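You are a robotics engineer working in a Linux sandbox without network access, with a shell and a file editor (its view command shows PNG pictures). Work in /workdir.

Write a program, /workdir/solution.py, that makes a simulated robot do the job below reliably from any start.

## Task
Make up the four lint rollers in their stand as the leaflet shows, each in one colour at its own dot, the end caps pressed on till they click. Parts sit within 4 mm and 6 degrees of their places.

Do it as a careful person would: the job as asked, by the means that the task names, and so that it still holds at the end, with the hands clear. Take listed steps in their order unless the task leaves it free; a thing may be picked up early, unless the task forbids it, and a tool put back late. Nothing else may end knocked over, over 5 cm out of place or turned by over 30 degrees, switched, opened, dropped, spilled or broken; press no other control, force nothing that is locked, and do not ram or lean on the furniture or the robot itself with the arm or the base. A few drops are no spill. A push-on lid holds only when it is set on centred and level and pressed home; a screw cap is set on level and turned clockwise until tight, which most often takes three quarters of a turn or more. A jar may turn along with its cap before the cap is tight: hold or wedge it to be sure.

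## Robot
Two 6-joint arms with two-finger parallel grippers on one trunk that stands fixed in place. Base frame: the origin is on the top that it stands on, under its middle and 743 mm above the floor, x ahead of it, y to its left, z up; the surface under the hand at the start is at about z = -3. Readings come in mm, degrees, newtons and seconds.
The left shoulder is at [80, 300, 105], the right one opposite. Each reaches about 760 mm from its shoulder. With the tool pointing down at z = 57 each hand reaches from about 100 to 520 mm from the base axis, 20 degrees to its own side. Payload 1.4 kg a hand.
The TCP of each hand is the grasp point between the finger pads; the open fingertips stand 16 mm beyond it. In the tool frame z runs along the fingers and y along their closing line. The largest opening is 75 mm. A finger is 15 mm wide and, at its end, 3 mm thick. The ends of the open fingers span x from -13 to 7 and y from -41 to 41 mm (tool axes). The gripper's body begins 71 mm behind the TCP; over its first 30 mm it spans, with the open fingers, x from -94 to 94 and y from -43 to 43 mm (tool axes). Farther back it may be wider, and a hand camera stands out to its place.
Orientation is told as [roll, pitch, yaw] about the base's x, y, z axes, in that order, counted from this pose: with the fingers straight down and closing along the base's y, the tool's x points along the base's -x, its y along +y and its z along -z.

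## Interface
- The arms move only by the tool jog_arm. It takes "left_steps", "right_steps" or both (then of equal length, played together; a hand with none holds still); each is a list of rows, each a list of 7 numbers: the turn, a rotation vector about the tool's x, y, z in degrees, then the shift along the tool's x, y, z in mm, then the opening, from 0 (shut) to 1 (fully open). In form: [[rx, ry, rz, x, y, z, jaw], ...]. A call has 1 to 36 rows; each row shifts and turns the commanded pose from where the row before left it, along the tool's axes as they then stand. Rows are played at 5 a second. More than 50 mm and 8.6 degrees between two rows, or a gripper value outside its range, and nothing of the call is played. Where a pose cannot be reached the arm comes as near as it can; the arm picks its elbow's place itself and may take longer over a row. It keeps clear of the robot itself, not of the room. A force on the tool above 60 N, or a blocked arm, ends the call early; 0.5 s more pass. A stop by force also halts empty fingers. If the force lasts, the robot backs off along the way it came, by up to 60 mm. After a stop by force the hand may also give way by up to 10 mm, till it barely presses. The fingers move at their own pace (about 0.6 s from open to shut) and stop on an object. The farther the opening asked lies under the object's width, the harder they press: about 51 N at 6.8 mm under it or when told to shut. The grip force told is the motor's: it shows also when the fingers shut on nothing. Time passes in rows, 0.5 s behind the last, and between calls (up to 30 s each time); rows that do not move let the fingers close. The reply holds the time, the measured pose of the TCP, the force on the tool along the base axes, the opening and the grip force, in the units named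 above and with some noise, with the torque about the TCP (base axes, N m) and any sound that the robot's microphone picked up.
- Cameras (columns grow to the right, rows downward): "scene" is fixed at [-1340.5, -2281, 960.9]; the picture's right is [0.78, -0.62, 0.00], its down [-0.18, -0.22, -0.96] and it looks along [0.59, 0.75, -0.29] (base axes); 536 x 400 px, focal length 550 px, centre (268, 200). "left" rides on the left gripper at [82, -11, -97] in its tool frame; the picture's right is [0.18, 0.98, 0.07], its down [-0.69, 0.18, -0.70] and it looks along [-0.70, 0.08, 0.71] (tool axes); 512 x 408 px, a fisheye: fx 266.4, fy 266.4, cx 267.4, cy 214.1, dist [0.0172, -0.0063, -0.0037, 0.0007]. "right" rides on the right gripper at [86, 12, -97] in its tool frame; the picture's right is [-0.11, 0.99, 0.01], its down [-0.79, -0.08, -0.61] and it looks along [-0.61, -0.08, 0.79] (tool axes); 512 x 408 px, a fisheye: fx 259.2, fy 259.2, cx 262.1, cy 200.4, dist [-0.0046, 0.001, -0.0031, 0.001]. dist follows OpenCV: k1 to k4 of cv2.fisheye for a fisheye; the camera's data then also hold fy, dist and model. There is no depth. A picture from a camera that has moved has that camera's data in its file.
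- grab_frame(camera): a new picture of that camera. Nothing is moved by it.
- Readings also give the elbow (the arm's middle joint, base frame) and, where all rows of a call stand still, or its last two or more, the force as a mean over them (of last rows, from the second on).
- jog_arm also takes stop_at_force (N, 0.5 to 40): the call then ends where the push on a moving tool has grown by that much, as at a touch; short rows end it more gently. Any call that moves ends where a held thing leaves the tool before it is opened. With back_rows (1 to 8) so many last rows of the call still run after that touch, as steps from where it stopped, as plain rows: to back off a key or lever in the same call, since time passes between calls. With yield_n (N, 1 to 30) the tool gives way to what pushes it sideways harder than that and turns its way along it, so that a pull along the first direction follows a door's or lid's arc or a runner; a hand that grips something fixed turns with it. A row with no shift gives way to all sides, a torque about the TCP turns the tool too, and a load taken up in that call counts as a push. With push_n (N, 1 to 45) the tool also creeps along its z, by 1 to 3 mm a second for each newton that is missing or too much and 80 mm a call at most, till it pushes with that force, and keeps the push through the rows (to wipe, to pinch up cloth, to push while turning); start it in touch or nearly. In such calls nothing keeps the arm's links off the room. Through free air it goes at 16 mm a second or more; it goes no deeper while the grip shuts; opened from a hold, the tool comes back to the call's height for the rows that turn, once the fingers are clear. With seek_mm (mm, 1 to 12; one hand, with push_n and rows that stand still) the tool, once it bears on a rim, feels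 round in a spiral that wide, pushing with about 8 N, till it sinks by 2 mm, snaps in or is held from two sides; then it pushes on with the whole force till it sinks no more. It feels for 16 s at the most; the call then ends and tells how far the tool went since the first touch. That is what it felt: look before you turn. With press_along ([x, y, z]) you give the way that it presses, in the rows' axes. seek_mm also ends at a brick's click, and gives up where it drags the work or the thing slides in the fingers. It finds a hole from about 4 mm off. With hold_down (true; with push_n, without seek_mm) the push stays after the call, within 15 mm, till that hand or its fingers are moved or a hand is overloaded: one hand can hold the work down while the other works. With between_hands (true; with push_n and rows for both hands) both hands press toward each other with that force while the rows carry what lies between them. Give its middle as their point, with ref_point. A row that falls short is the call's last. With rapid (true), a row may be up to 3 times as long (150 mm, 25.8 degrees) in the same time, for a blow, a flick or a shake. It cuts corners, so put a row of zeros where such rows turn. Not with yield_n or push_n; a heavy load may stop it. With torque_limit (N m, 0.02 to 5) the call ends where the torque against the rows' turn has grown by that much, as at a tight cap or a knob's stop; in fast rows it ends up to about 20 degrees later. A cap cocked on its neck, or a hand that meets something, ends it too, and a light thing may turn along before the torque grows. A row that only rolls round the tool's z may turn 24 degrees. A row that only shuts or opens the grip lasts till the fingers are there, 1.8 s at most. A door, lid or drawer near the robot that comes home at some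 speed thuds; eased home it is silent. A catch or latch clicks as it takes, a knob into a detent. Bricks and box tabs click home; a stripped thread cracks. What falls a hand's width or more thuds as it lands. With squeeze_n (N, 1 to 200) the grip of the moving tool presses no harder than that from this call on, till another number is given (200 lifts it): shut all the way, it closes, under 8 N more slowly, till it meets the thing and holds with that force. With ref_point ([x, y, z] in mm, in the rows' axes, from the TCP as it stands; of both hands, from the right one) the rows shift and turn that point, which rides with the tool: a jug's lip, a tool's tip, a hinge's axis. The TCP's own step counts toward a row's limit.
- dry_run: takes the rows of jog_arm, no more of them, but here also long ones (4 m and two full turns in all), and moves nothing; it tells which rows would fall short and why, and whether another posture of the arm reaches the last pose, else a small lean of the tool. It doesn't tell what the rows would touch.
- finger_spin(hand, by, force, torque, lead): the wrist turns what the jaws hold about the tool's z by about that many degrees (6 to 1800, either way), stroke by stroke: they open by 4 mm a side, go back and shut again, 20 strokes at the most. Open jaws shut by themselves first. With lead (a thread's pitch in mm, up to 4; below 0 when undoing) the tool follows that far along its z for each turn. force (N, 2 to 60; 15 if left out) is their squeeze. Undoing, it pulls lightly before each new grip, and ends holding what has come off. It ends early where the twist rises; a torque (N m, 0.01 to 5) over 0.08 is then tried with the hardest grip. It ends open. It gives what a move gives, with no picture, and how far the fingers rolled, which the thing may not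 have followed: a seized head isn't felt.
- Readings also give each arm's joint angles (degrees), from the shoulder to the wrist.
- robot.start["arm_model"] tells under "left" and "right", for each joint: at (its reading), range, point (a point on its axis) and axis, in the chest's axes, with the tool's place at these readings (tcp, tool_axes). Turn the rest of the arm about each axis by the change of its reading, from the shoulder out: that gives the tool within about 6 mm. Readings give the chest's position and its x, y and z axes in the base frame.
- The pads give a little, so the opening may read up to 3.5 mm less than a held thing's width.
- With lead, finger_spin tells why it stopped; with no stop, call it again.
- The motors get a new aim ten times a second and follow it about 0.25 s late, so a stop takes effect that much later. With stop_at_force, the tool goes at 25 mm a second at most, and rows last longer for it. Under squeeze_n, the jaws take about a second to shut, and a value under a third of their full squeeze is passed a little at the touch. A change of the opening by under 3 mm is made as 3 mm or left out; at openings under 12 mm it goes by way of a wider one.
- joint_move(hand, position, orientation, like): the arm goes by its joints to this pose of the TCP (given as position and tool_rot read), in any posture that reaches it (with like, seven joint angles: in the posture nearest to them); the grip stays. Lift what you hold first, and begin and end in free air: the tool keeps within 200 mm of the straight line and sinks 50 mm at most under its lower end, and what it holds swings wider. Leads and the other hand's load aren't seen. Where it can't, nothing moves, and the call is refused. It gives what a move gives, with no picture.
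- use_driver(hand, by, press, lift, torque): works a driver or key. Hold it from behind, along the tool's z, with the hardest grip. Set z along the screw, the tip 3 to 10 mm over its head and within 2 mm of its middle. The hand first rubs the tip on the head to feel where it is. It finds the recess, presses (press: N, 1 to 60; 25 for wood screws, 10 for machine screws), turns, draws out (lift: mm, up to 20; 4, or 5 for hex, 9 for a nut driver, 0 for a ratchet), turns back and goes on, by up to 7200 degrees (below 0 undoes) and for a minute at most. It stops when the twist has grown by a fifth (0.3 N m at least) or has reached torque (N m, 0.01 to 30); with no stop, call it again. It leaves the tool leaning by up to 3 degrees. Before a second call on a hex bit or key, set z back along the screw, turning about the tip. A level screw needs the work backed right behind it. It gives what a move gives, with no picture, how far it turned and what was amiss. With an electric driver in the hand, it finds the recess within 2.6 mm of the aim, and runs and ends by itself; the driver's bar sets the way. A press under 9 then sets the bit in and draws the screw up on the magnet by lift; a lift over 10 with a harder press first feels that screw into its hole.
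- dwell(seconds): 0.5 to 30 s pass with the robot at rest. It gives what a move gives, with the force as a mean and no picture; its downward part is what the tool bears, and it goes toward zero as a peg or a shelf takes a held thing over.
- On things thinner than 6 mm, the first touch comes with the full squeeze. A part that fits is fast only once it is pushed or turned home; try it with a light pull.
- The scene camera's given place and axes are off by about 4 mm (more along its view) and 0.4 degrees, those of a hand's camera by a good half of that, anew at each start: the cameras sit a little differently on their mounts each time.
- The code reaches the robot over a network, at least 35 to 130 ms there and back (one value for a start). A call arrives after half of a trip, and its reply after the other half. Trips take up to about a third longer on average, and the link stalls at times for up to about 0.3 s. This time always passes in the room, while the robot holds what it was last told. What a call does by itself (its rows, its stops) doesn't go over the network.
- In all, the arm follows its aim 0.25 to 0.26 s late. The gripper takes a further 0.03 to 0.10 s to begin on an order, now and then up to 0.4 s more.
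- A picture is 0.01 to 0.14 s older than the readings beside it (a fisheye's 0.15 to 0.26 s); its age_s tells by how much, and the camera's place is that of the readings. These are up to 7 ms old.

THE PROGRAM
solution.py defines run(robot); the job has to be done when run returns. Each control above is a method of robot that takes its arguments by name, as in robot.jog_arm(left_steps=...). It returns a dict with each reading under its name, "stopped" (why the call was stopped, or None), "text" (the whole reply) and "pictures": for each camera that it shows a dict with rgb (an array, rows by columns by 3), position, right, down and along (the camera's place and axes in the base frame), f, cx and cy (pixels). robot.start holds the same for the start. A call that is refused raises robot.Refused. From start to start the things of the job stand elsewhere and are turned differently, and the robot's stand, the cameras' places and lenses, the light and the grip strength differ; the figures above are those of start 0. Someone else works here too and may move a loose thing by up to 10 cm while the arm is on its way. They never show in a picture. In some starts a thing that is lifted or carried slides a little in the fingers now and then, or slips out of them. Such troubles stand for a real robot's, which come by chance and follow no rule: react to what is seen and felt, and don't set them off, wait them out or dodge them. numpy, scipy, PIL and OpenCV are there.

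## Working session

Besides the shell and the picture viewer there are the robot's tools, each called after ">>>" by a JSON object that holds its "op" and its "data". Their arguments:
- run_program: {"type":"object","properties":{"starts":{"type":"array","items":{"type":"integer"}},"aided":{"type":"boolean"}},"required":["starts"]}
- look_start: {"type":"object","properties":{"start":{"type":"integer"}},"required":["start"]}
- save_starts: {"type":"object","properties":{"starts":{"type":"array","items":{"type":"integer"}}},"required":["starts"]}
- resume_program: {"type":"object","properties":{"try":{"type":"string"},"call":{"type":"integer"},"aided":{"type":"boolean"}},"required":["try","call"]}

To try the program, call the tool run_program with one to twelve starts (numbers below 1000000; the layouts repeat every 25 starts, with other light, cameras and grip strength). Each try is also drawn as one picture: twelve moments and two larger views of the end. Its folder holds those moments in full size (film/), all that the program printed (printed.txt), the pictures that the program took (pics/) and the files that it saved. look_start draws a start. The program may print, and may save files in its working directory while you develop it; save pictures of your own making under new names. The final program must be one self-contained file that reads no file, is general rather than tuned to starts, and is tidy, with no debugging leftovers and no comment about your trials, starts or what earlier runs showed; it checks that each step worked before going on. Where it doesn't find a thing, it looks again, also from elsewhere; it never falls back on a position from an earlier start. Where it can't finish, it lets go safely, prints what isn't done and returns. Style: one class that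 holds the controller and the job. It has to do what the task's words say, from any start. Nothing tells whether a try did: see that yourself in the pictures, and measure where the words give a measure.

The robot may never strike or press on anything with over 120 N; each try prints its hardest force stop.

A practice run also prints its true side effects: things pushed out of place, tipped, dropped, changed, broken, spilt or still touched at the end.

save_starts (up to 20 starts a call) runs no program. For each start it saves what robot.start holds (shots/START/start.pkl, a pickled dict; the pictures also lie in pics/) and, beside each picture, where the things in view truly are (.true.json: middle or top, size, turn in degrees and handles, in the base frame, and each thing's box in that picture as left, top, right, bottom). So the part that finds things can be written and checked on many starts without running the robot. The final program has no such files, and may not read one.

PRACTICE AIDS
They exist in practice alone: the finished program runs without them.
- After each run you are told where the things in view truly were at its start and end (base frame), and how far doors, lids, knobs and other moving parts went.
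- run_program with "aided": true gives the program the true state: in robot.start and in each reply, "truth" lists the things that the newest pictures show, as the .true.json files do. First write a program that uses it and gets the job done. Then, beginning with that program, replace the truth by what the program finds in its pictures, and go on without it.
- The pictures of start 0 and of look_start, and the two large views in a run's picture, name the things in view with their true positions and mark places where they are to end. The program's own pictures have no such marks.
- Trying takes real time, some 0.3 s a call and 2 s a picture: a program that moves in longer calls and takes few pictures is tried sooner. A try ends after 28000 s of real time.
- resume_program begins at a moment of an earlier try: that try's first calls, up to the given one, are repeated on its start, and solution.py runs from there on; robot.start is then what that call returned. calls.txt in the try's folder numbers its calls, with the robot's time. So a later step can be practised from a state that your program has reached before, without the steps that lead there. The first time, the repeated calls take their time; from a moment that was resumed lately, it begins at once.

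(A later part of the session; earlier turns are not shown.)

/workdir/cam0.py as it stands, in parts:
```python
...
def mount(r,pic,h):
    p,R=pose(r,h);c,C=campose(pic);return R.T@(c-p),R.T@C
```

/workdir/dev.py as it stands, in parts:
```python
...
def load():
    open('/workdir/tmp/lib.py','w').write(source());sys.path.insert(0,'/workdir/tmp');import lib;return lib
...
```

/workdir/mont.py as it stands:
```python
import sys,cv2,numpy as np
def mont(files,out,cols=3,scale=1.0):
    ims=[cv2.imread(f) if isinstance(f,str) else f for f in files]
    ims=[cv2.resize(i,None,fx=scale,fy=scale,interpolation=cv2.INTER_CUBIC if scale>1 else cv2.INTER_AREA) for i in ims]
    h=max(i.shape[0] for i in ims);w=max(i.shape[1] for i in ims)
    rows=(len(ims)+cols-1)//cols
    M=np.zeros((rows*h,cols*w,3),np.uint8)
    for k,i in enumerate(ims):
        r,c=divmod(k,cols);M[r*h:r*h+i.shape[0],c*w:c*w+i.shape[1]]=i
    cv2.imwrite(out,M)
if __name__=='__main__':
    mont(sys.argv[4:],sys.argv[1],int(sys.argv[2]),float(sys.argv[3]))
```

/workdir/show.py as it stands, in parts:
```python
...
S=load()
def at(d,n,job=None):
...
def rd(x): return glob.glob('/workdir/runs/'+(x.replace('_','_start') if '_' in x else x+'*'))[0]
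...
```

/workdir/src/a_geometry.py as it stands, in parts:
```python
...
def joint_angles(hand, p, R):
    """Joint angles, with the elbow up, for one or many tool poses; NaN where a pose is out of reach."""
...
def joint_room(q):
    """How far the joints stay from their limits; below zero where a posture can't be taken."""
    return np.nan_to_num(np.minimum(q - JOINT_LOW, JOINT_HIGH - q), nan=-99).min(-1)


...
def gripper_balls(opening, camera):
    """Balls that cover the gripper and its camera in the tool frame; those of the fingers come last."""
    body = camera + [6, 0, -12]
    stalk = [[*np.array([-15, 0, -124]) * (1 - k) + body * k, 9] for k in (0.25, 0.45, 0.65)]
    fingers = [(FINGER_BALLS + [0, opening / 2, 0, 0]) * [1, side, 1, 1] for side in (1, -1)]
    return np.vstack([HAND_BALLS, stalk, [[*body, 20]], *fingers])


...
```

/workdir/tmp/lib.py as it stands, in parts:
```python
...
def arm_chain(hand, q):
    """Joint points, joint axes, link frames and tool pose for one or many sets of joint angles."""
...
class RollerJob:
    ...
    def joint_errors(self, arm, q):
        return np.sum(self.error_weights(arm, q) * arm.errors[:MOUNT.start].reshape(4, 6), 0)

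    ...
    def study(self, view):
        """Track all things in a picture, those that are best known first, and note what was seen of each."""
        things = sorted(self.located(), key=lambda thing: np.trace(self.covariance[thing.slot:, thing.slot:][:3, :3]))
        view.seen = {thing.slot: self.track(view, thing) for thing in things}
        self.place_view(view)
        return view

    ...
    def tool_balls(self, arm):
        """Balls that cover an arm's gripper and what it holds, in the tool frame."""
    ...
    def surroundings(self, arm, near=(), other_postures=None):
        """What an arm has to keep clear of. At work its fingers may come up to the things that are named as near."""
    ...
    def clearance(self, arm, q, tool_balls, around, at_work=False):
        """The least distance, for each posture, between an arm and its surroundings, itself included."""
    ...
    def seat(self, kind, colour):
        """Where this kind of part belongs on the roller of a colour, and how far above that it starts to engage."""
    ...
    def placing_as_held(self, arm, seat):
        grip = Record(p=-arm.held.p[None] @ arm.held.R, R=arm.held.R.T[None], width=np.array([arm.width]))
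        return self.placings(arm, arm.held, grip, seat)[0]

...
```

>>> {"op": "run_program", "data": {"starts": [0,2,4,5]}}

```text
start 0: the program ran to its end; ended at 1675 s after 1331 calls; force stops 0; side effects: none; picture: runs/024_start0/film.png
truly, at the start (base frame, mm): roller stand middle [207.0, -141.0, 19.0], turned -95.0 degrees; orange roller handle middle [309.0, -474.0, 24.0], turned -83.0 degrees; orange guard ring middle [286.0, -288.0, 3.0], turned -103.0 degrees; roller core middle [160.0, 175.0, 50.0], turned -33.0 degrees; sticky refill middle [407.0, 65.0, 50.0], turned -91.0 degrees; blue roller handle middle [295.0, -365.0, 24.0], turned -83.0 degrees; blue guard ring middle [304.0, -89.0, 3.0], turned -88.0 degrees; roller core middle [45.0, -92.0, 50.0], turned -146.0 degrees; sticky refill middle [330.0, 124.0, 50.0], turned -27.0 degrees; green roller handle middle [317.0, -530.0, 24.0], turned -82.0 degrees; green guard ring middle [329.0, -20.0, 3.0], turned -76.0 degrees; roller core middle [348.0, 273.0, 50.0], turned -107.0 degrees; sticky refill middle [560.0, 207.0, 50.0], turned 123.0 degrees; red roller handle middle [302.0, -420.0, 24.0], turned -83.0 degrees; red guard ring middle [339.0, -188.0, 3.0], turned 18.0 degrees; roller core middle [268.0, 118.0, 50.0], turned -21.0 degrees
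truly, at the end (base frame, mm): roller stand middle [207.0, -141.0, 19.0], turned -95.0 degrees; sticky refill middle [226.0, -19.0, 168.0], turned -125.0 degrees; blue roller handle middle [219.0, -100.0, 120.0], turned -70.0 degrees; blue guard ring middle [219.0, -100.0, 110.0], turned -180.0 degrees; roller core middle [226.0, -18.0, 168.0], turned -153.0 degrees; sticky refill middle [212.0, -183.0, 168.0], turned -70.0 degrees; green roller handle middle [212.0, -183.0, 120.0], turned -19.0 degrees; green guard ring middle [212.0, -183.0, 110.0], turned -95.0 degrees; sticky refill middle [206.0, -265.0, 168.0], turned 70.0 degrees; red roller handle middle [205.0, -265.0, 120.0], turned -52.0 degrees; red guard ring middle [205.0, -264.0, 110.0], turned -36.0 degrees; roller core middle [219.0, -100.0, 168.0], turned -104.0 degrees; sticky refill middle [219.0, -101.0, 168.0], turned -86.0 degrees; orange end cap middle [226.0, -18.0, 230.0], turned -162.0 degrees; blue end cap middle [219.0, -100.0, 230.0], turned -68.0 degrees; green end cap middle [212.0, -183.0, 230.0], turned 119.0 degrees
Setback: the grey core can't be brought to its seat as it is held
Setback: the grey core can't be brought to its seat as it is held
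Setback: the grey core can't be brought to its seat as it is held
All four rollers are made up.

start 2: the program ran to its end; ended at 1321 s after 1073 calls; force stops 0; side effects: none; picture: runs/024_start2/film.png
truly, at the start (base frame, mm): roller stand middle [275.0, -114.0, 20.0], turned -90.0 degrees; orange roller handle middle [353.0, -448.0, 25.0], turned -88.0 degrees; orange guard ring middle [374.0, -225.0, 4.0], turned -131.0 degrees; roller core middle [343.0, 268.0, 51.0], turned 156.0 degrees; sticky refill middle [391.0, 21.0, 51.0], turned -76.0 degrees; blue roller handle middle [349.0, -340.0, 25.0], turned -87.0 degrees; blue guard ring middle [376.0, -59.0, 4.0], turned -91.0 degrees; roller core middle [229.0, 131.0, 51.0], turned 161.0 degrees; sticky refill middle [204.0, 229.0, 51.0], turned 93.0 degrees; green roller handle middle [356.0, -503.0, 25.0], turned -87.0 degrees; green guard ring middle [390.0, 126.0, 4.0], turned -176.0 degrees; roller core middle [407.0, 190.0, 51.0], turned -82.0 degrees; sticky refill middle [490.0, 188.0, 51.0], turned 61.0 degrees; red roller handle middle [351.0, -393.0, 25.0], turned -88.0 degrees; red guard ring middle [392.0, -145.0, 4.0], turned -97.0 degrees; roller core middle [270.0, 200.0, 51.0], turned 175.0 degrees
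truly, at the end (base frame, mm): roller stand middle [275.0, -114.0, 20.0], turned -90.0 degrees; orange roller handle middle [283.0, 8.0, 120.0], turned -73.0 degrees; orange guard ring middle [282.0, 8.0, 110.0], turned -152.0 degrees; sticky refill middle [283.0, 8.0, 167.0], turned -46.0 degrees; blue roller handle middle [283.0, -74.0, 120.0], turned -71.0 degrees; blue guard ring middle [283.0, -74.0, 110.0], turned -172.0 degrees; sticky refill middle [283.0, -155.0, 167.0], turned 21.0 degrees; green roller handle middle [283.0, -155.0, 120.0], turned -67.0 degrees; green guard ring middle [284.0, -155.0, 110.0], turned 115.0 degrees; sticky refill middle [284.0, -236.0, 167.0], turned 41.0 degrees; red roller handle middle [284.0, -237.0, 120.0], turned -55.0 degrees; red guard ring middle [284.0, -237.0, 110.0], turned -146.0 degrees; sticky refill middle [282.0, -75.0, 167.0], turned -6.0 degrees; orange end cap middle [283.0, 8.0, 229.0], turned -127.0 degrees; blue end cap middle [283.0, -74.0, 229.0], turned 30.0 degrees; green end cap middle [283.0, -155.0, 229.0], turned 43.0 degrees
All four rollers are made up.

start 4: the program ran to its end; ended at 1405 s after 1095 calls; force stops 0; side effects: none; picture: runs/024_start4/film.png
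truly, at the start (base frame, mm): roller stand middle [279.0, -98.0, 17.0], turned -93.0 degrees; orange roller handle middle [345.0, -414.0, 22.0], turned -89.0 degrees; orange guard ring middle [362.0, -228.0, 2.0], turned -94.0 degrees; roller core middle [418.0, 96.0, 46.0], turned -6.0 degrees; sticky refill middle [84.0, 81.0, 46.0], turned -43.0 degrees; blue roller handle middle [342.0, -312.0, 22.0], turned -88.0 degrees; blue guard ring middle [130.0, -48.0, 2.0], turned 93.0 degrees; roller core middle [347.0, 289.0, 46.0], turned -72.0 degrees; sticky refill middle [121.0, 185.0, 46.0], turned 134.0 degrees; green roller handle middle [343.0, -475.0, 22.0], turned -95.0 degrees; green guard ring middle [223.0, 155.0, 2.0], turned 165.0 degrees; roller core middle [676.0, 122.0, 46.0], turned -134.0 degrees; sticky refill middle [503.0, 159.0, 46.0], turned 79.0 degrees; red roller handle middle [343.0, -364.0, 22.0], turned -89.0 degrees; red guard ring middle [391.0, -58.0, 2.0], turned -129.0 degrees; roller core middle [314.0, 221.0, 46.0], turned -59.0 degrees
truly, at the end (base frame, mm): roller stand middle [279.0, -98.0, 17.0], turned -93.0 degrees; orange roller handle middle [294.0, 17.0, 111.0], turned -64.0 degrees; orange guard ring middle [294.0, 16.0, 102.0], turned -45.0 degrees; sticky refill middle [280.0, -215.0, 156.0], turned -155.0 degrees; blue roller handle middle [289.0, -60.0, 111.0], turned -60.0 degrees; blue guard ring middle [290.0, -61.0, 101.0], turned -12.0 degrees; sticky refill middle [294.0, 17.0, 156.0], turned 111.0 degrees; green roller handle middle [285.0, -138.0, 111.0], turned -94.0 degrees; green guard ring middle [285.0, -138.0, 102.0], turned 103.0 degrees; sticky refill middle [285.0, -137.0, 156.0], turned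 27.0 degrees; red roller handle middle [280.0, -214.0, 111.0], turned -21.0 degrees; red guard ring middle [281.0, -215.0, 102.0], turned 177.0 degrees; sticky refill middle [289.0, -62.0, 156.0], turned -75.0 degrees; orange end cap middle [294.0, 17.0, 214.0], turned -99.0 degrees; blue end cap middle [289.0, -60.0, 214.0], turned 127.0 degrees; green end cap middle [285.0, -138.0, 214.0], turned 65.0 degrees
Setback: a pose is out of the right arm's reach
Setback: the red handle does not sit in its seat
Setback: the red ring is not where it was
All four rollers are made up.

start 5: the program ran to its end; ended at 418 s after 331 calls; force stops 0; side effects: roller handle3 is still touched; picture: runs/024_start5/film.png
truly, at the start (base frame, mm): roller stand middle [260.0, -114.0, 15.0], turned -90.0 degrees; orange roller handle middle [274.0, -436.0, 20.0], turned -98.0 degrees; orange guard ring middle [355.0, -211.0, 1.0], turned 30.0 degrees; roller core middle [306.0, 292.0, 43.0], turned 123.0 degrees; sticky refill middle [584.0, 199.0, 43.0], turned -175.0 degrees; blue roller handle middle [288.0, -340.0, 20.0], turned -98.0 degrees; blue guard ring middle [377.0, -58.0, 1.0], turned -132.0 degrees; roller core middle [439.0, 339.0, 43.0], turned -80.0 degrees; sticky refill middle [385.0, 239.0, 43.0], turned 39.0 degrees; green roller handle middle [267.0, -487.0, 20.0], turned -98.0 degrees; green guard ring middle [485.0, 255.0, 1.0], turned 164.0 degrees; roller core middle [133.0, 2.0, 43.0], turned -151.0 degrees; sticky refill middle [445.0, 132.0, 43.0], turned -17.0 degrees; red roller handle middle [281.0, -388.0, 20.0], turned -98.0 degrees; red guard ring middle [381.0, -140.0, 1.0], turned -87.0 degrees; roller core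 middle [196.0, 123.0, 43.0], turned -22.0 degrees
truly, at the end (base frame, mm): roller stand middle [265.0, -111.0, 15.0], turned -92.0 degrees; orange roller handle middle [276.0, 0.0, 105.0], turned -64.0 degrees; orange guard ring middle [103.0, -102.0, 1.0], turned 40.0 degrees; roller core middle [306.0, 292.0, 43.0], turned 123.0 degrees; sticky refill middle [584.0, 199.0, 43.0], turned -175.0 degrees; blue roller handle middle [274.0, -74.0, 105.0], turned -61.0 degrees; blue guard ring middle [377.0, -58.0, 1.0], turned -132.0 degrees; sticky refill middle [385.0, 239.0, 43.0], turned 39.0 degrees; green roller handle middle [272.0, -148.0, 105.0], turned -88.0 degrees; green guard ring middle [485.0, 255.0, 1.0], turned 164.0 degrees; roller core middle [133.0, 2.0, 43.0], turned -151.0 degrees; sticky refill middle [445.0, 132.0, 43.0], turned -17.0 degrees; red roller handle middle [187.0, -272.0, 33.0], turned 97.0 degrees; red guard ring middle [381.0, -140.0, 1.0], turned -87.0 degrees; roller core middle [196.0, 123.0, 43.0], turned -22.0 degrees; sticky refill middle [289.0, 123.0, 43.0], turned -111.0 degrees
Setback: stopped in row 14 (right hand): the held thing left the tool; the commanded pose is now the measured one
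Setback: stopped in row 7 (right hand): the held thing left the tool; the commanded pose is now the measured one
Setback: neither arm can bring the red handle to its place
Setback: neither arm can bring the red handle to its place
Setback: neither arm can bring the red handle to its place
Setback: neither arm can bring the red handle to its place
Setback: neither arm can bring the red handle to its place
Stopped: neither arm can bring the red handle to its place
Not done: no handle at red; no ring at red, orange, green, blue; no core at red, orange, green, blue; no refill at red, orange, green, blue; no cap at red, orange, green, blue
```

```bash
cd /workdir; for s in 5; do grep -E 'MOVE|SETB|placed|PRESS|!!|END|Error|SURVEY' runs/024_start$s/log.txt | cut -c1-220; done; for s in 0 2 4; do echo == $s; grep -E 'SETB|!!|END|Error|SURVEY' runs/024_start$s/log.txt | cut -c1-200; done
```

```text
78 SURVEY bench -8.5 scale 0.923 missing []
78 MOVE t=78 real=65 ohandle right ('handle', 'orange') merit 3.4 lean 80 h 104 slide 0 [ 191. -418.   17.] [ 71. -11.  67. -43.  39.   8.]
136  placed 0.22598167324758128 [ 0.27  1.1  -0.  ] tilt 0.1
136 MOVE t=151 real=127 bhandle right ('handle', 'blue') merit 3.2 lean 75 h 105 slide 0 [ 203. -323.   18.] [ 27. -30.  70. -20. -42. -14.]
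208  placed 0.19549821853649504 [-0.16  0.32 -0.  ] tilt 0.2
208 MOVE t=239 real=200 ghandle right ('handle', 'green') merit 3.8 lean 70 h 63 slide 0 [ 185. -469.   20.] [ 66. -27.  70.  -0.  60.  38.]
246  placed 0.15084543131196854 [ 0.09  0.05 -0.  ] tilt 0.3
246 MOVE t=288 real=238 rhandle right ('handle', 'red') merit 3.4 lean 65 h 64 slide 0 [ 196. -369.   19.] [-13. -34.  66.  25. -59. -53.]
262   !! jog_arm stopped in row 14 (right hand): the held thing left the tool; the commanded pose is now the measured one
263 SETBACK stopped in row 14 (right hand): the held thing left the tool; the commanded pose is now the measured one ['carry_out', 'carry_out', 'set_down', 'travel', 'drive', 'drive', 'play', 'play']
269 MOVE t=320 real=260 oring right [ 110. -100.    0.] merit 3.8 lean 15 h 19 slide 0 [ 364. -205.   -5.] [ 76. -14.  52.  37.   2.   6.]
294  placed 0.08003702183701744 [ 0.16 -1.24  0.  ] tilt 0.0
294 MOVE t=356 real=286 rhandle right ('handle', 'red') merit 0.6 lean 75 h 63 slide 16 [ 312. -276.    9.] [-16. -50.  78.   6. -61. -30.]
315   !! jog_arm heard: thud stopped in row 7 (right hand): the held thing left the tool; the commanded pose is now the measured one
316 SETBACK stopped in row 7 (right hand): the held thing left the tool; the commanded pose is now the measured one ['carry_out', 'carry_out', 'set_down', 'travel', 'drive', 'drive', 'play', 'play']
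331 END real=326
== 0
79 SURVEY bench -4.4 scale 1.031 missing []
669 SETBACK the grey core can't be brought to its seat as it is held ['carry_out', 'carry_out', 'set_down']
699 SETBACK the grey core can't be brought to its seat as it is held ['carry_out', 'carry_out', 'set_down']
728 SETBACK the grey core can't be brought to its seat as it is held ['carry_out', 'carry_out', 'set_down']
1130   !! jog_arm heard: snap
1187   !! jog_arm heard: snap
1240   !! jog_arm heard: snap
1307   !! jog_arm heard: snap
1331 END real=1857
== 2
78 SURVEY bench -3.6 scale 1.016 missing []
877   !! jog_arm heard: snap
936   !! jog_arm heard: snap
992   !! jog_arm heard: snap
1050   !! jog_arm heard: snap
1073 END real=1520
== 4
78 SURVEY bench -5.3 scale 0.960 missing []
261 SETBACK a pose is out of the right arm's reach ['carry_out', 'carry_out', 'set_down', 'glide', 'glide']
352 SETBACK the red ring is not where it was ['carry_out', 'carry_out', 'pick_up']
893   !! jog_arm heard: snap
951   !! jog_arm heard: snap
1009   !! jog_arm heard: snap
1072   !! jog_arm heard: snap
1095 END real=1767
```

View /workdir/runs/024_start5/film.png

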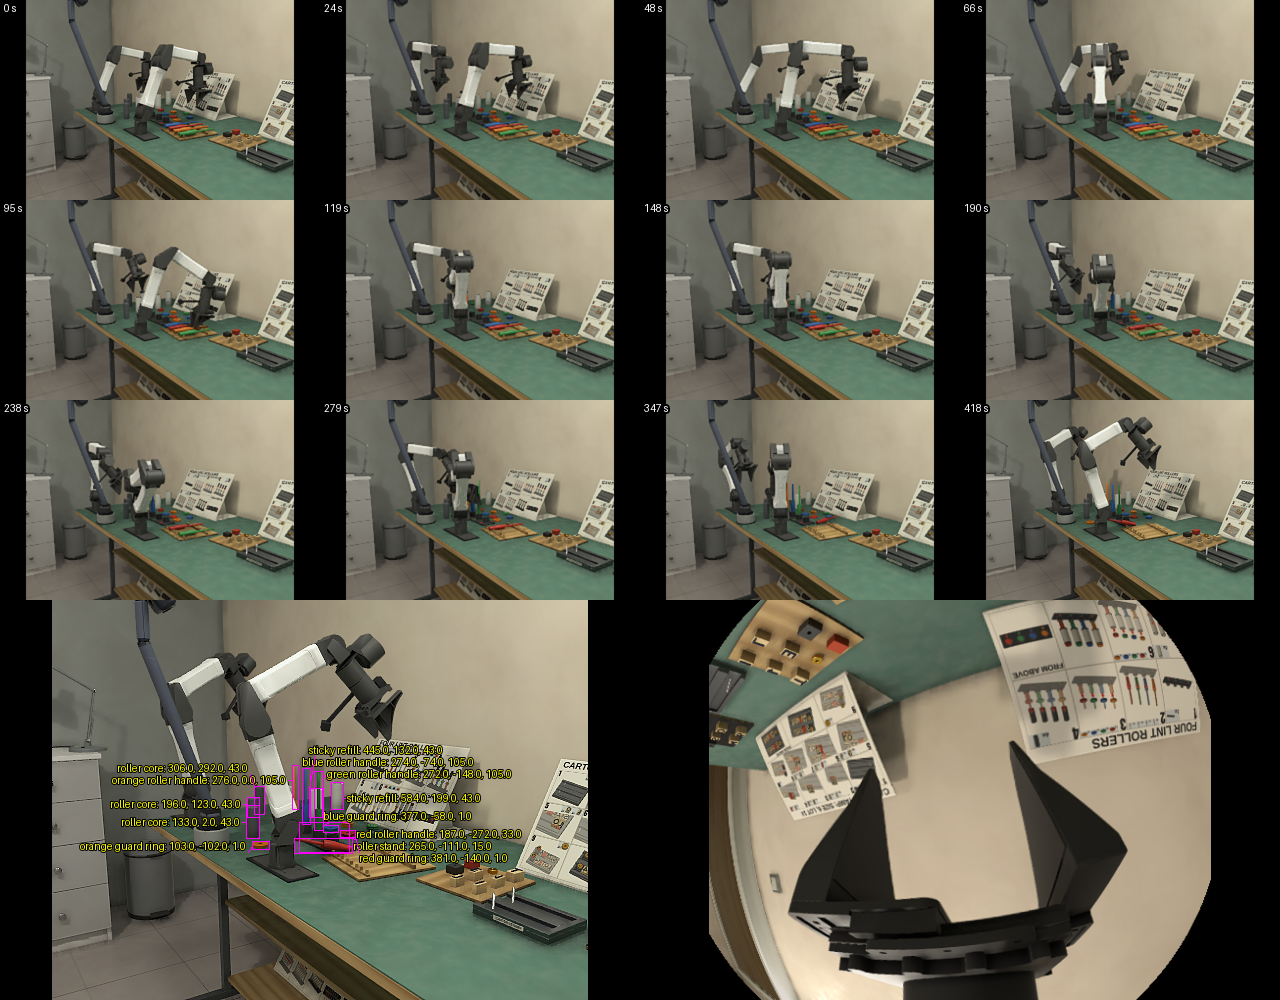

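```bash
cd /workdir && awk '$1>=246' runs/024_start5/log.txt | grep -v 'over mouth' | cut -c1-170 | head -70; grep -E '^ *(26[0-3]|31[2-6])[^0-9]' runs/024_start5/calls.txt | cut -c1-200; OMP_NUM_THREADS=1 K=1.2 TOP=0 C=3 timeout 200 python show.py 024_5:260 267 303 312 319 326
```

```text
246   look right seen 12 missed
246  placed 0.15084543131196854 [ 0.09  0.05 -0.  ] tilt 0.3
246 MOVE t=288 real=238 rhandle right ('handle', 'red') merit 3.4 lean 65 h 64 slide 0 [ 196. -369.   19.] [-13. -34.  66.  25. -59. -53.]
253   look right seen 6 missed
254    glide [ 265.4 -378.5   37.3] err [ 0.3 -0.2 -1.2] F [1.6, -0.5, -0.6]
256   look right seen 6 missed
257    glide [ 259.6 -377.7   24.5] err [ 0.8  0.4 -0.3] F [-0.3, 1.2, 2.0]
258  jaws [ 0 35] 24.4 32.8
259    glide [ 259.7 -377.5   69.7] err [-0.2  0.1  0.5] F [0.6, 0.2, -1.9]
261   look right seen 6 missed ('| held', True) [56.57  0.79 31.37] [-0.9   0.   -0.43]
262   !! jog_arm stopped in row 14 (right hand): the held thing left the tool; the commanded pose is now the measured one
263 SETBACK stopped in row 14 (right hand): the held thing left the tool; the commanded pose is now the measured one ['carry_out', 'carry_out', 'set_down', 'travel', 'dri
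266   look right seen 9 missed rhandle
269   look right seen 9 missed
269 MOVE t=320 real=260 oring right [ 110. -100.    0.] merit 3.8 lean 15 h 19 slide 0 [ 364. -205.   -5.] [ 76. -14.  52.  37.   2.   6.]
273   look right seen 10 missed bstand
274    glide [ 361.4 -209.2   27.4] err [-0.3  0.8  2.6] F [0.5, -0.7, 1.4]
276   look right seen 9 missed bstand
277    glide [ 363.3 -206.1   14. ] err [-0.5  0.5  0.8] F [0.7, -0.2, 1.5]
278  jaws [ 0 30] 45.6 28.0
279    glide [ 362.3 -205.6   59.2] err [-1.   0.4 -0.6] F [0.1, -0.6, -2.5]
281   look right seen 9 missed bstand ('| held', True) [ 3.63  0.76 18.45] [-0.25 -0.01 -0.97]
288   look right seen 7 missed ('| held', True) [ 3.58  0.76 18.72] [-0.26 -0.   -0.97]
289    glide [ 110.2 -101.5   12.4] err [ 0.3 -0.6  2.9] F [0.1, -0.4, 3.5]
290  jaws [61.95] 61.6 0.0
291    glide [ 106.1 -112.8   62.1] err [-1.4  0.7  0.1] F [1.3, -0.9, -0.8]
293   look left seen 9 missed
294   look right seen 8 missed
294  placed 0.08003702183701744 [ 0.16 -1.24  0.  ] tilt 0.0
294 MOVE t=356 real=286 rhandle right ('handle', 'red') merit 0.6 lean 75 h 63 slide 16 [ 312. -276.    9.] [-16. -50.  78.   6. -61. -30.]
302   look right seen 7 missed
303    glide [ 376.3 -257.5   27.8] err [ 1.7 -1.1 -0.4] F [4.2, 0.2, -0.7]
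305   look right seen 6 missed
306    glide [ 372.7 -258.6   14.4] err [-1.6  1.4 -1.9] F [-0.5, 0.1, 1.4]
307    glide [ 372.7 -258.6   14.4] err [1.2 1.6 3.3] F [-1.3, -0.2, -1.5]
308    glide [ 372.7 -258.6   14.4] err [0.9 0.9 0.9] F [1.0, 0.7, 0.7]
309  jaws [ 0 35] 24.4 33.5
310    glide [ 373.  -257.9   59.5] err [-2.2 -0.  -0. ] F [0.1, 1.0, -2.0]
312   look right seen 6 missed ('| held', True) [59.19  0.2  22.58] [-0.96  0.01 -0.27]
315   !! jog_arm heard: thud stopped in row 7 (right hand): the held thing left the tool; the commanded pose is now the measured one
316 SETBACK stopped in row 7 (right hand): the held thing left the tool; the commanded pose is now the measured one ['carry_out', 'carry_out', 'set_down', 'travel', 'driv
322   look right seen 7 missed rhandle
326   look right seen 12 missed
331 END real=326
260 308.4 s jog_arm
261 308.5 s grab_frame
262 312.9 s jog_arm
263 313.7 s joint_move
312 382.0 s grab_frame
313 384.2 s jog_arm
314 388.1 s jog_arm
315 390.6 s jog_arm
316 391.4 s joint_move
```

View /workdir/tmp/a.png

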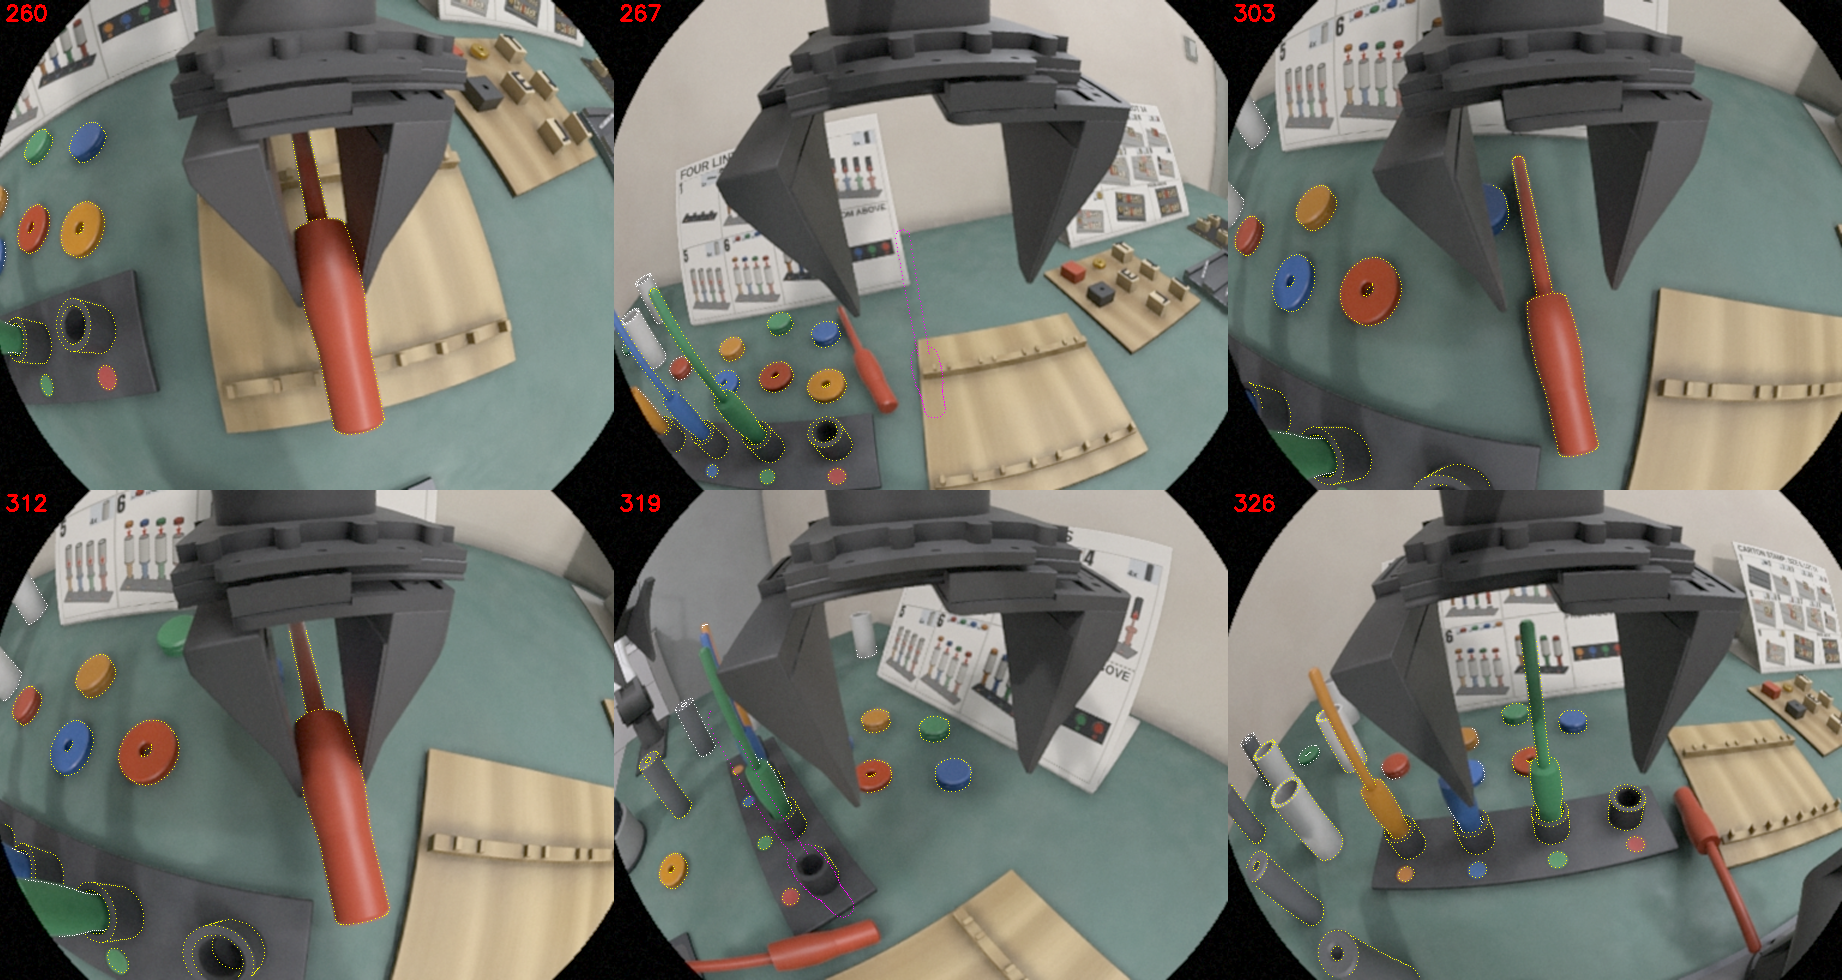

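```bash
cd /workdir && cat > t28.py <<'EOF'
"""t28.py run n_view n0 n1: believed clearance along the logged drives"""
from show import *
d=rd(sys.argv[1]);j,v=at(d,int(sys.argv[2]));j.study(v);D=pickle.load(open(d+'/drives.pkl','rb'))
for n,h,held,free,q0,goal,cmd,q in D:
    if int(sys.argv[3])<=n<=int(sys.argv[4]):
        a=j.arms[h];line=np.linspace(q0,q,8);line=line+[j.joint_errors(a,x) for x in line]
        print(n,h,held,q0.round(),q.round(),S.arm_chain(h,q0).p.round(),j.clearance(a,line,j.tool_balls(a),j.surroundings(a)).round())
EOF
export OMP_NUM_THREADS=1; timeout 100 python t28.py 024_5 261 259 265;  timeout 100 python t28.py 024_5 312 313 320; awk '$1>=640 && $1<=800' runs/024_start0/log.txt | grep -E 'MOVE|held|SETB' | cut -c1-170 | head -24;  awk '$1>=215 && $1<=300' runs/024_start4/log.txt | grep -v 'seen.*missed$' | cut -c1-150 | tail -50
```

```text
259 right handle [-18.  25.  17.  75.   2. -11.] [-18.  21.  12.  85.   2. -11.] [ 249. -377.   30.] [-5.  2.  8. 13. 15. 18. 21. 23.]
264 right None [-23. -28.  34.  49. -36. -31.] [-12. -26.  15.  83.  -5.  -9.] [ 314. -323.  167.] [42. 44. 46. 47. 47. 47. 47. 47.]
313 right handle [  8.  34. -11.  84.  -0.  -9.] [11. 30. -8. 81.  2. -5.] [ 361. -265.   65.] [18. 19. 19. 19. 19. 20. 20. 20.]
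314 right handle [11. 30. -8. 81.  2. -5.] [ 45. -36.  47.  20.  72.  -4.] [ 359. -254.   73.] [20. 24. 30. 38. 37. 31. 37. 45.]
317 right None [ 57. -44.  65.  27.  71.  35.] [ 52. -42.  57.  33.  69.  24.] [ 272. -248.  124.] [24. 26. 28. 30. 32. 34. 36. 38.]
318 right None [ 52. -42.  57.  33.  69.  24.] [ 48. -42.  43.  39.  64.  18.] [ 280. -262.  157.] [38. 42. 43. 43. 43. 43. 43. 43.]
319 right None [ 48. -42.  43.  39.  64.  18.] [  3. -13.  -1.  78.  25. -61.] [ 289. -262.  223.] [43. 44. 45. 46. 47. 47. 48. 48.]
320 right None [  3. -13.  -1.  78.  25. -61.] [ -1.   5.  -0.  82. -11. -60.] [ 322. -394.  289.] [48. 49. 49. 49. 49. 49. 49. 49.]
643   look right seen 16 missed ('| held', True) [ 7.52  0.79 17.48] [-0.64 -0.01 -0.77]
644   look left seen 3 missed ('| held', True) [ 7.48  0.77 17.52] [-0.64 -0.01 -0.77]
652 MOVE t=812 real=737 gcore2 right ('core', 'red') merit 3.4 lean 50 h 78 slide 0 [149. 179.  -1.] [ 13. -59.  38.  62.  -3.  -3.]
669   look right seen 4 missed ('| held', True) [58.54 -0.01 47.8 ] [-0.77  0.01 -0.63]
669 SETBACK the grey core can't be brought to its seat as it is held ['carry_out', 'carry_out', 'set_down']
674   look right seen 7 missed ('| held', True) [58.55 -0.22 48.26] [-0.76  0.01 -0.65]
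680 MOVE t=851 real=768 gcore0 right ('core', 'red') merit 3.2 lean 50 h 78 slide 0 [261. 125.  -2.] [ 13. -60.  38.  62.  -3.  -3.]
699   look right seen 6 missed ('| held', True) [59.49  0.66 48.78] [-0.78 -0.   -0.63]
699 SETBACK the grey core can't be brought to its seat as it is held ['carry_out', 'carry_out', 'set_down']
703   look right seen 5 missed ('| held', True) [59.61  0.69 48.66] [-0.78 -0.   -0.63]
709 MOVE t=888 real=816 gcore2 right ('core', 'red') merit 3.1 lean 50 h 78 slide 0 [148. 181.  -2.] [ 13. -60.  38.  62.  -3.  -2.]
728   look right seen 7 missed ('| held', True) [76.71 -2.04 58.61] [-0.77  0.03 -0.64]
728 SETBACK the grey core can't be brought to its seat as it is held ['carry_out', 'carry_out', 'set_down']
733   look right seen 1 missed ('| held', True) [76.79 -1.73 58.52] [-0.77  0.03 -0.64]
739 MOVE t=928 real=848 gcore2 right ('core', 'red') merit 3.1 lean 50 h 78 slide 0 [149. 185.  -3.] [ 13. -60.  38.  62.  -3.  -3.]
752   look right seen 1 missed ('| held', True) [58.58  0.35 47.97] [-0.75  0.01 -0.66]
757   look right seen 10 missed ('| held', True) [58.34  0.22 48.06] [-0.75  0.01 -0.66]
761   look right seen 11 missed ('| held', True) [58.29  0.2  48.08] [-0.75  0.01 -0.66]
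762   look left seen 6 missed ('| held', True) [58.56  0.23 47.97] [-0.76  0.01 -0.65]
770   look right seen 13 missed ('| held', True) [58.55  0.23 47.96] [-0.76  0.01 -0.65]
771   look left seen 6 missed ('| held', True) [58.62  0.23 47.89] [-0.76  0.01 -0.65]
780 MOVE t=983 real=911 gcore1 left ('core', 'green') merit 3.6 lean 58 h 93 slide 0 [336. 281.  -3.] [-69.  12.  -0.  22.  12.   7.]
792   look left seen 4 missed ('| held', True) [78.16 -0.12 47.41] [-0.85 -0.   -0.53]
797   look left seen 1 missed ('| held', True) [78.36 -0.06 47.22] [-0.84 -0.   -0.54]
245     over mouth 2.7 [-0.25  0.99]
245     over mouth 2.7 [-0.25  0.99]
246    glide [ 277.9 -212.2   92.3] err [0.6 1.4 5.6] F [-3.7, -1.7, 5.3]
246     over mouth -5.3 [1.29 2.72]
247   look right seen 9 missed ('| held', True) [64.29  0.92 18.42] [-0.98  0.   -0.2 ]
248   look left seen 14 missed ('| held', True) [63.85  0.26 15.08] [-0.99  0.01 -0.15]
248     over mouth -2.3 [ 1.22 -0.52]
249    glide [ 278.3 -212.6  111.1] err [-0.4  0.1 -0.5] F [0.9, 1.6, -1.5]
251   look right seen 8 missed ('| held', True) [64.4   0.88 16.67] [-0.98  0.   -0.17]
253   look right seen 8 missed ('| held', True) [64.4   0.88 16.73] [-0.98  0.   -0.17]
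254   look left seen 14 missed ('| held', True) [64.81  1.04 15.58] [-0.99  0.   -0.16]
255    glide [ 275.2 -210.3  114.2] err [ 0.2 -0.8  0.3] F [0.8, -0.2, -1.8]
256    glide [ 277.6 -213.6  106.2] err [-1.1  1.2 -2.5] F [-0.6, 1.2, 1.2]
256     over mouth 0.5 [-2.28  0.88]
257    glide [ 275.2 -210.3  114.2] err [ 0.5 -1.4  0.9] F [1.0, -1.0, -1.7]
258    glide [ 278.2 -214.1  106.2] err [-0.7  0.4 -1. ] F [0.2, 0.7, 0.8]
258     over mouth 1.9 [-0.84 -0.73]
258     over mouth 1.9 [-0.84 -0.73]
259    glide [ 277.4 -213.8   92.2] err [-0.   0.2  0.9] F [0.4, -0.8, 1.7]
259     over mouth -10.1 [-0.84 -0.45]
260   look right seen 8 missed ('| held', True) [64.84  1.02 15.52] [-0.99  0.   -0.16]
261   look left seen 14 missed ('| held', True) [64.79  1.03 15.51] [-0.99  0.   -0.16]
261     over mouth -8.1 [ 0.49 -0.81]
261     over mouth -8.1 [ 0.49 -0.81]
261 SETBACK a pose is out of the right arm's reach ['carry_out', 'carry_out', 'set_down', 'glide', 'glide']
266   look right seen 3 missed ('| held', True) [65.44  1.1  14.05] [-0.99  0.   -0.15]
266     over mouth 23.8 [-0.01  0.6 ]
267    glide [ 308.4 -358.9   26.2] err [18.4  1.2  3.4] F [6.3, 1.6, 3.9]
268  jaws [42.02] 42.4 0.1
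269    glide [ 319.4 -357.    78.7] err [-0.2 -0.1  0.3] F [-1.1, -0.1, -0.8]
272     over mouth 20.8 [-0.01  0.12]
272 MOVE t=345 real=295 rhandle right ('handle', 'red') merit 2.1 lean 75 h 65 slide 10 [ 263. -359.   22.] [ 61. -38.  73.  11.  68.  43.]
278    glide [ 332.3 -356.7   40.7] err [ 0.8  0.9 -0.5] F [3.6, -0.8, 0.2]
281    glide [ 328.6 -356.6   27.4] err [-0.   0.  -0.6] F [-0.3, -0.1, 2.2]
282  jaws [ 0 35] 25.4 29.6
283    glide [ 328.6 -357.1   72. ] err [-0.1  0.4  0. ] F [0.1, -0.9, -2.9]
285   look right seen 3 missed ('| held', True) [61.87  0.46 22.44] [-0.96  0.01 -0.27]
291   look right seen 14 missed ('| held', True) [61.69  0.5  23.46] [-0.96  0.01 -0.28]
292    glide [ 279.  -213.5  111.9] err [0.5 0.2 0.4] F [0.1, -0.5, 1.6]
294   look right seen 14 missed ('| held', True) [61.73  0.53 23.26] [-0.96  0.01 -0.28]
295   look left seen 9 missed ('| held', True) [61.82  0.55 23.01] [-0.96  0.01 -0.27]
296    glide [ 275.6 -211.2  113.8] err [ 0.5 -0.4  1.1] F [1.0, -1.5, 0.6]
297    glide [ 278.9 -213.3  105.7] err [-0.8  1.1 -0.6] F [-0.4, -0.4, 0.9]
297     over mouth 2.4 [-1.14  1.15]
298    glide [ 275.6 -211.2  113.8] err [ 0.1 -0.5 -0.7] F [-0.6, -0.5, -2.9]
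299    glide [ 279.5 -213.9  105.7] err [-0.7  0.6 -0.2] F [-0.5, 0.1, 0.1]
299     over mouth 2.8 [-0.25 -0.09]
299     over mouth 2.8 [-0.25 -0.09]
300    glide [ 278.7 -213.3   91.7] err [-0.4  0.3 -0.8] F [-1.1, -1.7, 0.9]
300     over mouth -11.8 [-0.71  0.24]
```

```bash
cd /workdir && cat > t29.py <<'EOF'
from show import *
j,v=at(rd('024_0'),669);j.study(v);a=v.arm;seat=j.seat('core','red')
old=j.rate
def rate(arm,p,R,opening,near):
    q=S.joint_angles(arm.hand,p,R[...,None,:,:]);room=S.joint_room(q).min(-1)
    for i in np.argsort(-room[0])[:6]:
        print(i,room[0,i].round(1),q[0,i,[0,3,5]].round().tolist(),j.clearance(arm,q[0,i],S.gripper_balls(opening,arm.mount[0]),j.surroundings(arm,near,[]),True).round())
    return old(arm,p,R,opening,near)
j.rate=rate;print(j.placing_as_held(a,seat).merit)
EOF
OMP_NUM_THREADS=1 timeout 100 python t29.py; sed -n 1,150p src/a_geometry.py | grep -v '^$' | cut -c1-200
```

```text
21 -5.1 [[10.0, -60.0, 39.0, 61.0, -5.0, -4.0], [10.0, -40.0, -0.0, 80.0, -5.0, -4.0], [-38.0, -57.0, 23.0, 90.0, -39.0, -42.0]] [ 8. 39. 49. 49. 18. 18.]
57 -7.7 [[10.0, -57.0, 34.0, 64.0, -5.0, -4.0], [10.0, -40.0, -0.0, 80.0, -5.0, -4.0], [-38.0, -54.0, 17.0, 93.0, -39.0, -42.0]] [23. 44. 49. 49. 25. 18.]
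93 -10.4 [[10.0, -55.0, 28.0, 66.0, -5.0, -4.0], [10.0, -40.0, -0.0, 80.0, -5.0, -4.0], [-38.0, -51.0, 11.0, 95.0, -39.0, -42.0]] [38. 48. 49. 49. 25. 18.]
20 -23.3 [[28.0, -59.0, 39.0, 62.0, 16.0, 14.0], [28.0, -39.0, -1.0, 82.0, 16.0, 14.0], [89.0, -49.0, 21.0, 108.0, 49.0, 78.0]] [18. 42. 53. 53. 31. 48.]
56 -26.4 [[28.0, -57.0, 34.0, 65.0, 16.0, 14.0], [28.0, -39.0, -1.0, 82.0, 16.0, 14.0], [89.0, -46.0, 15.0, 111.0, 49.0, 78.0]] [31. 44. 53. 53. 35. 48.]
22 -27.3 [[-6.0, -58.0, 38.0, 64.0, -25.0, -22.0], [-6.0, -38.0, -2.0, 85.0, -25.0, -22.0], [-61.0, -45.0, 21.0, 112.0, -50.0, -86.0]] [10. 41. 59. 60. 23. 37.]
-inf
"""Make up four lint rollers in their stand with a two-armed robot.
The order is the leaflet's: handles, guard rings, cores, refills, end caps.
The hand cameras first survey the bench. One Kalman filter then holds the poses of all parts together with the
errors of both arms, and every picture refines it by the outlines of the parts. Each part is looked at again before
it is taken, measured in the fingers, lined up over its seat with both cameras, lowered, and checked where it sits.
Lengths are in mm, angles in degrees and forces in newtons. A pose is a point p and a rotation matrix R.
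"""
from itertools import product
from types import SimpleNamespace as Record
import cv2
import numpy as np
from scipy.optimize import least_squares
from scipy.spatial import ConvexHull
from scipy.spatial.transform import Rotation
# ---------------------------------------------------------------------------------------------------- geometry
X, Y, Z = np.eye(3)
DEGREE = np.pi / 180
TOOL_DOWN = np.diag([-1.0, 1.0, -1.0])
def length(v):
    return np.sqrt(np.sum(np.square(v), axis=-1))
def unit(v):
    return v / (length(v)[..., None] + 1e-12)
def turn(axis, degrees):
    """Rotation(s) about the x, y or z axis, which is given as 0, 1 or 2."""
    angle = np.radians(degrees)
    i, j = (axis + 1) % 3, (axis + 2) % 3
    R = np.zeros(np.shape(angle) + (3, 3))
    R[..., axis, axis] = 1
    R[..., i, i] = R[..., j, j] = np.cos(angle)
    R[..., j, i] = np.sin(angle)
    R[..., i, j] = -R[..., j, i]
    return R
def rotation(vector):
    return Rotation.from_rotvec(vector, degrees=True).as_matrix()
def rotation_vector(R):
    return Rotation.from_matrix(R).as_rotvec(degrees=True)
def angle_between(a, b):
    return np.degrees(np.arctan2(length(np.cross(a, b)), np.sum(a * b, axis=-1)))
def align(a, b):
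    """The smallest rotation that takes direction a to direction b."""
    return rotation(unit(np.cross(a, b)) * angle_between(a, b))
def twist_map(origin, R, point):
    """Takes a small shift and turn of a frame, in the axes R, to the shift and turn of a point that rides on it."""
    M = np.zeros((6, 6))
    M[:3, :3] = M[3:, 3:] = R
    M[:3, 3:] = np.cross(R.T, point - origin).T * DEGREE
    return M
def eased(steps):
    """Shares of a way that is this many full steps long, with a gentle start and end."""
    count = int(np.ceil(steps + min(steps, 2) + 1e-6))
    speeds = np.minimum(np.minimum(np.arange(1, count + 1), np.arange(count, 0, -1)), 3)
    return np.cumsum(speeds) / speeds.sum()
def tool_axes(heading, tilt):
    """Tool rotation(s) with a level closing line and the fingers raised from straight down toward the heading."""
    return turn(2, heading) @ turn(1, -np.asarray(tilt, float)) @ TOOL_DOWN
# ---------------------------------------------------------------------------------------------------- the arms
SIDE = {"left": 1, "right": -1}
OTHER = {"left": "right", "right": "left"}
SHOULDER = {hand: np.array([60.0, 300.0 * side, 105.0]) for hand, side in SIDE.items()}
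SHOULDER_OFFSET, UPPER_ARM, FOREARM, WRIST = 20.0, 264.0, np.array([245.0, 0.0, 60.0]), 74.0
WRIST_TO_TCP = np.array([44.0, 0.0, 166.3])
FLANGE = turn(1, 90)
JOINT_LOW = np.array([-135.0, -80.0, -66.0, -84.0, -78.0, -112.0])
JOINT_HIGH = np.array([135.0, 112.0, 80.0, 85.0, 78.0, 112.0])
JOINT_STOPS = np.array([[-146.0, -87.0, -87.0, -87.0, -87.0, -117.0], [146.0, 117.0, 84.0, 87.0, 87.0, 117.0]])
LINK_MASSES = (1.47, 0.98, 0.47, 0.4, 0.7)
JOINT_REACH = np.array([5.5, 5.5, 5.5, 4.5, 4.0, 3.0])
STIFFNESS = np.array([80.0, 80.0, 80.0, 10.0, 10.0, 10.0]) * DEGREE
FULL_OPENING = 75.0
# The arms' foot plates, the room over each that the robot keeps its hands out of, and the camera mast between them.
FEET = [shoulder * [1, 1, 0] for shoulder in SHOULDER.values()]
FOOT_HALF, GUARDED_HALF = np.array([42, 105, 14]), np.array([42, 118, 60])
MAST = [(np.array(start, float), np.array(end, float), radius) for start, end, radius in (
    ([-5, 0, -10], [-5, 0, 62], 60), ([0, 0, 0], [0, 0, 122], 48), ([0, 0, 115], [-140, 0, 500], 30))]
# How far each joint stops short of its command: by friction, by friction for each N m, by sag for each N m, and anyway.
LAG = np.array([[0.32, 0, 0, 0], [0.17, 0.125, 0, -0.1], [0.15, 0.125, 0, -0.1], [0.55, 0.37, 0, -0.05],
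                [0.5, 0.5, 0, 0], [0.43, 0.2, 0, 0]])
LAG_SPREAD = np.array([[0.08, 0, 0, 0.03]] + 2 * [[0.08, 0.03, 0.03, 0.08]] + 3 * [[0.12, 0.15, 0.12, 0.06]])
# Corners of the convex pieces of a finger (y counts from its pad) and of the palm, in the tool frame.
FINGER = (np.array([[7, 0, 16], [7, 3, 16], [-6, 0, 16], [-6, 3, 16], [7, 0, -70], [7, 30, -70], [7, 30, -46],
                    [-55, 0, -35], [-55, 10, -35], [-55, 0, -70], [-55, 23, -70]], float),
          np.array([[-55, 0, -35], [-55, 10, -35], [-55, 0, -70], [-55, 23, -70], [-102, 0, -52], [-102, 22, -52],
                    [-102, 0, -70], [-102, 22, -70]], float))
FINGERTIPS = FINGER[0][0]
PALM = np.array([[x, y, z] for x in (-104, 8) for y in (-42, 42) for z in (-135, -63)], float)
# Balls (x, y, z, radius) that cover the links, each in the frame of its link.
LINK_BALLS = [np.array(balls, float) for balls in (
    [[0, 0, -65, 46], [20, 0, 0, 46]],
    [[0, 0, z, 43] for z in (55, 105, 155, 205)],
    [[0, 0, 0, 48], [45, 0, 55, 42]] + [[x, 0, 60, 37] for x in (95, 145, 195)],
    [[0, 0, 0, 40], [64, 0, 50, 35], [64, 0, 80, 36]])]
HAND_BALLS = np.array([[-44, 0, z, 32] for z in (-180, -145, -112)]
                      + [[x, y, -80, 19] for x in (-88, -48, -9) for y in (-24, 0, 24)], float)
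FINGER_BALLS = np.array([[3.5, 1.5, 12.5, 4], [-5, 1.5, 10, 4.5], [2, 3, 2, 5.5], [-13, 2.5, 0, 6], [0, 6, -12, 8],
                         [-24, 4, -14, 9], [-3, 12, -30, 12], [-38, 8, -33, 13], [-6, 17, -52, 16],
                         [-45, 12, -55, 16], [-86, 11, -61, 15]], float)
def arm_chain(hand, q):
    """Joint points, joint axes, link frames and tool pose for one or many sets of joint angles."""
    q = np.asarray(q, float)
    base = turn(2, q[..., 0])
    upper = base @ turn(1, q[..., 1])
    fore = upper @ turn(1, q[..., 2])
    wrist = fore @ turn(1, q[..., 3])
    R = wrist @ turn(2, -q[..., 4]) @ turn(0, q[..., 5]) @ FLANGE
    shoulder = SHOULDER[hand] + SHOULDER_OFFSET * base[..., 0]
    elbow = shoulder + UPPER_ARM * upper[..., 2]
    knuckle = elbow + fore @ FOREARM
    centre = knuckle + WRIST * wrist[..., 0]
    points = [np.broadcast_to(SHOULDER[hand], elbow.shape), shoulder, elbow, knuckle, centre, centre]
    axes = [base[..., 2], base[..., 1], base[..., 1], base[..., 1], -wrist[..., 2], R[..., 2]]
    return Record(points=np.stack(points, -2), axes=np.stack(axes, -2), frames=(base, upper, fore, wrist),
                  p=centre + R @ WRIST_TO_TCP, R=R)
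def joint_angles(hand, p, R):
```

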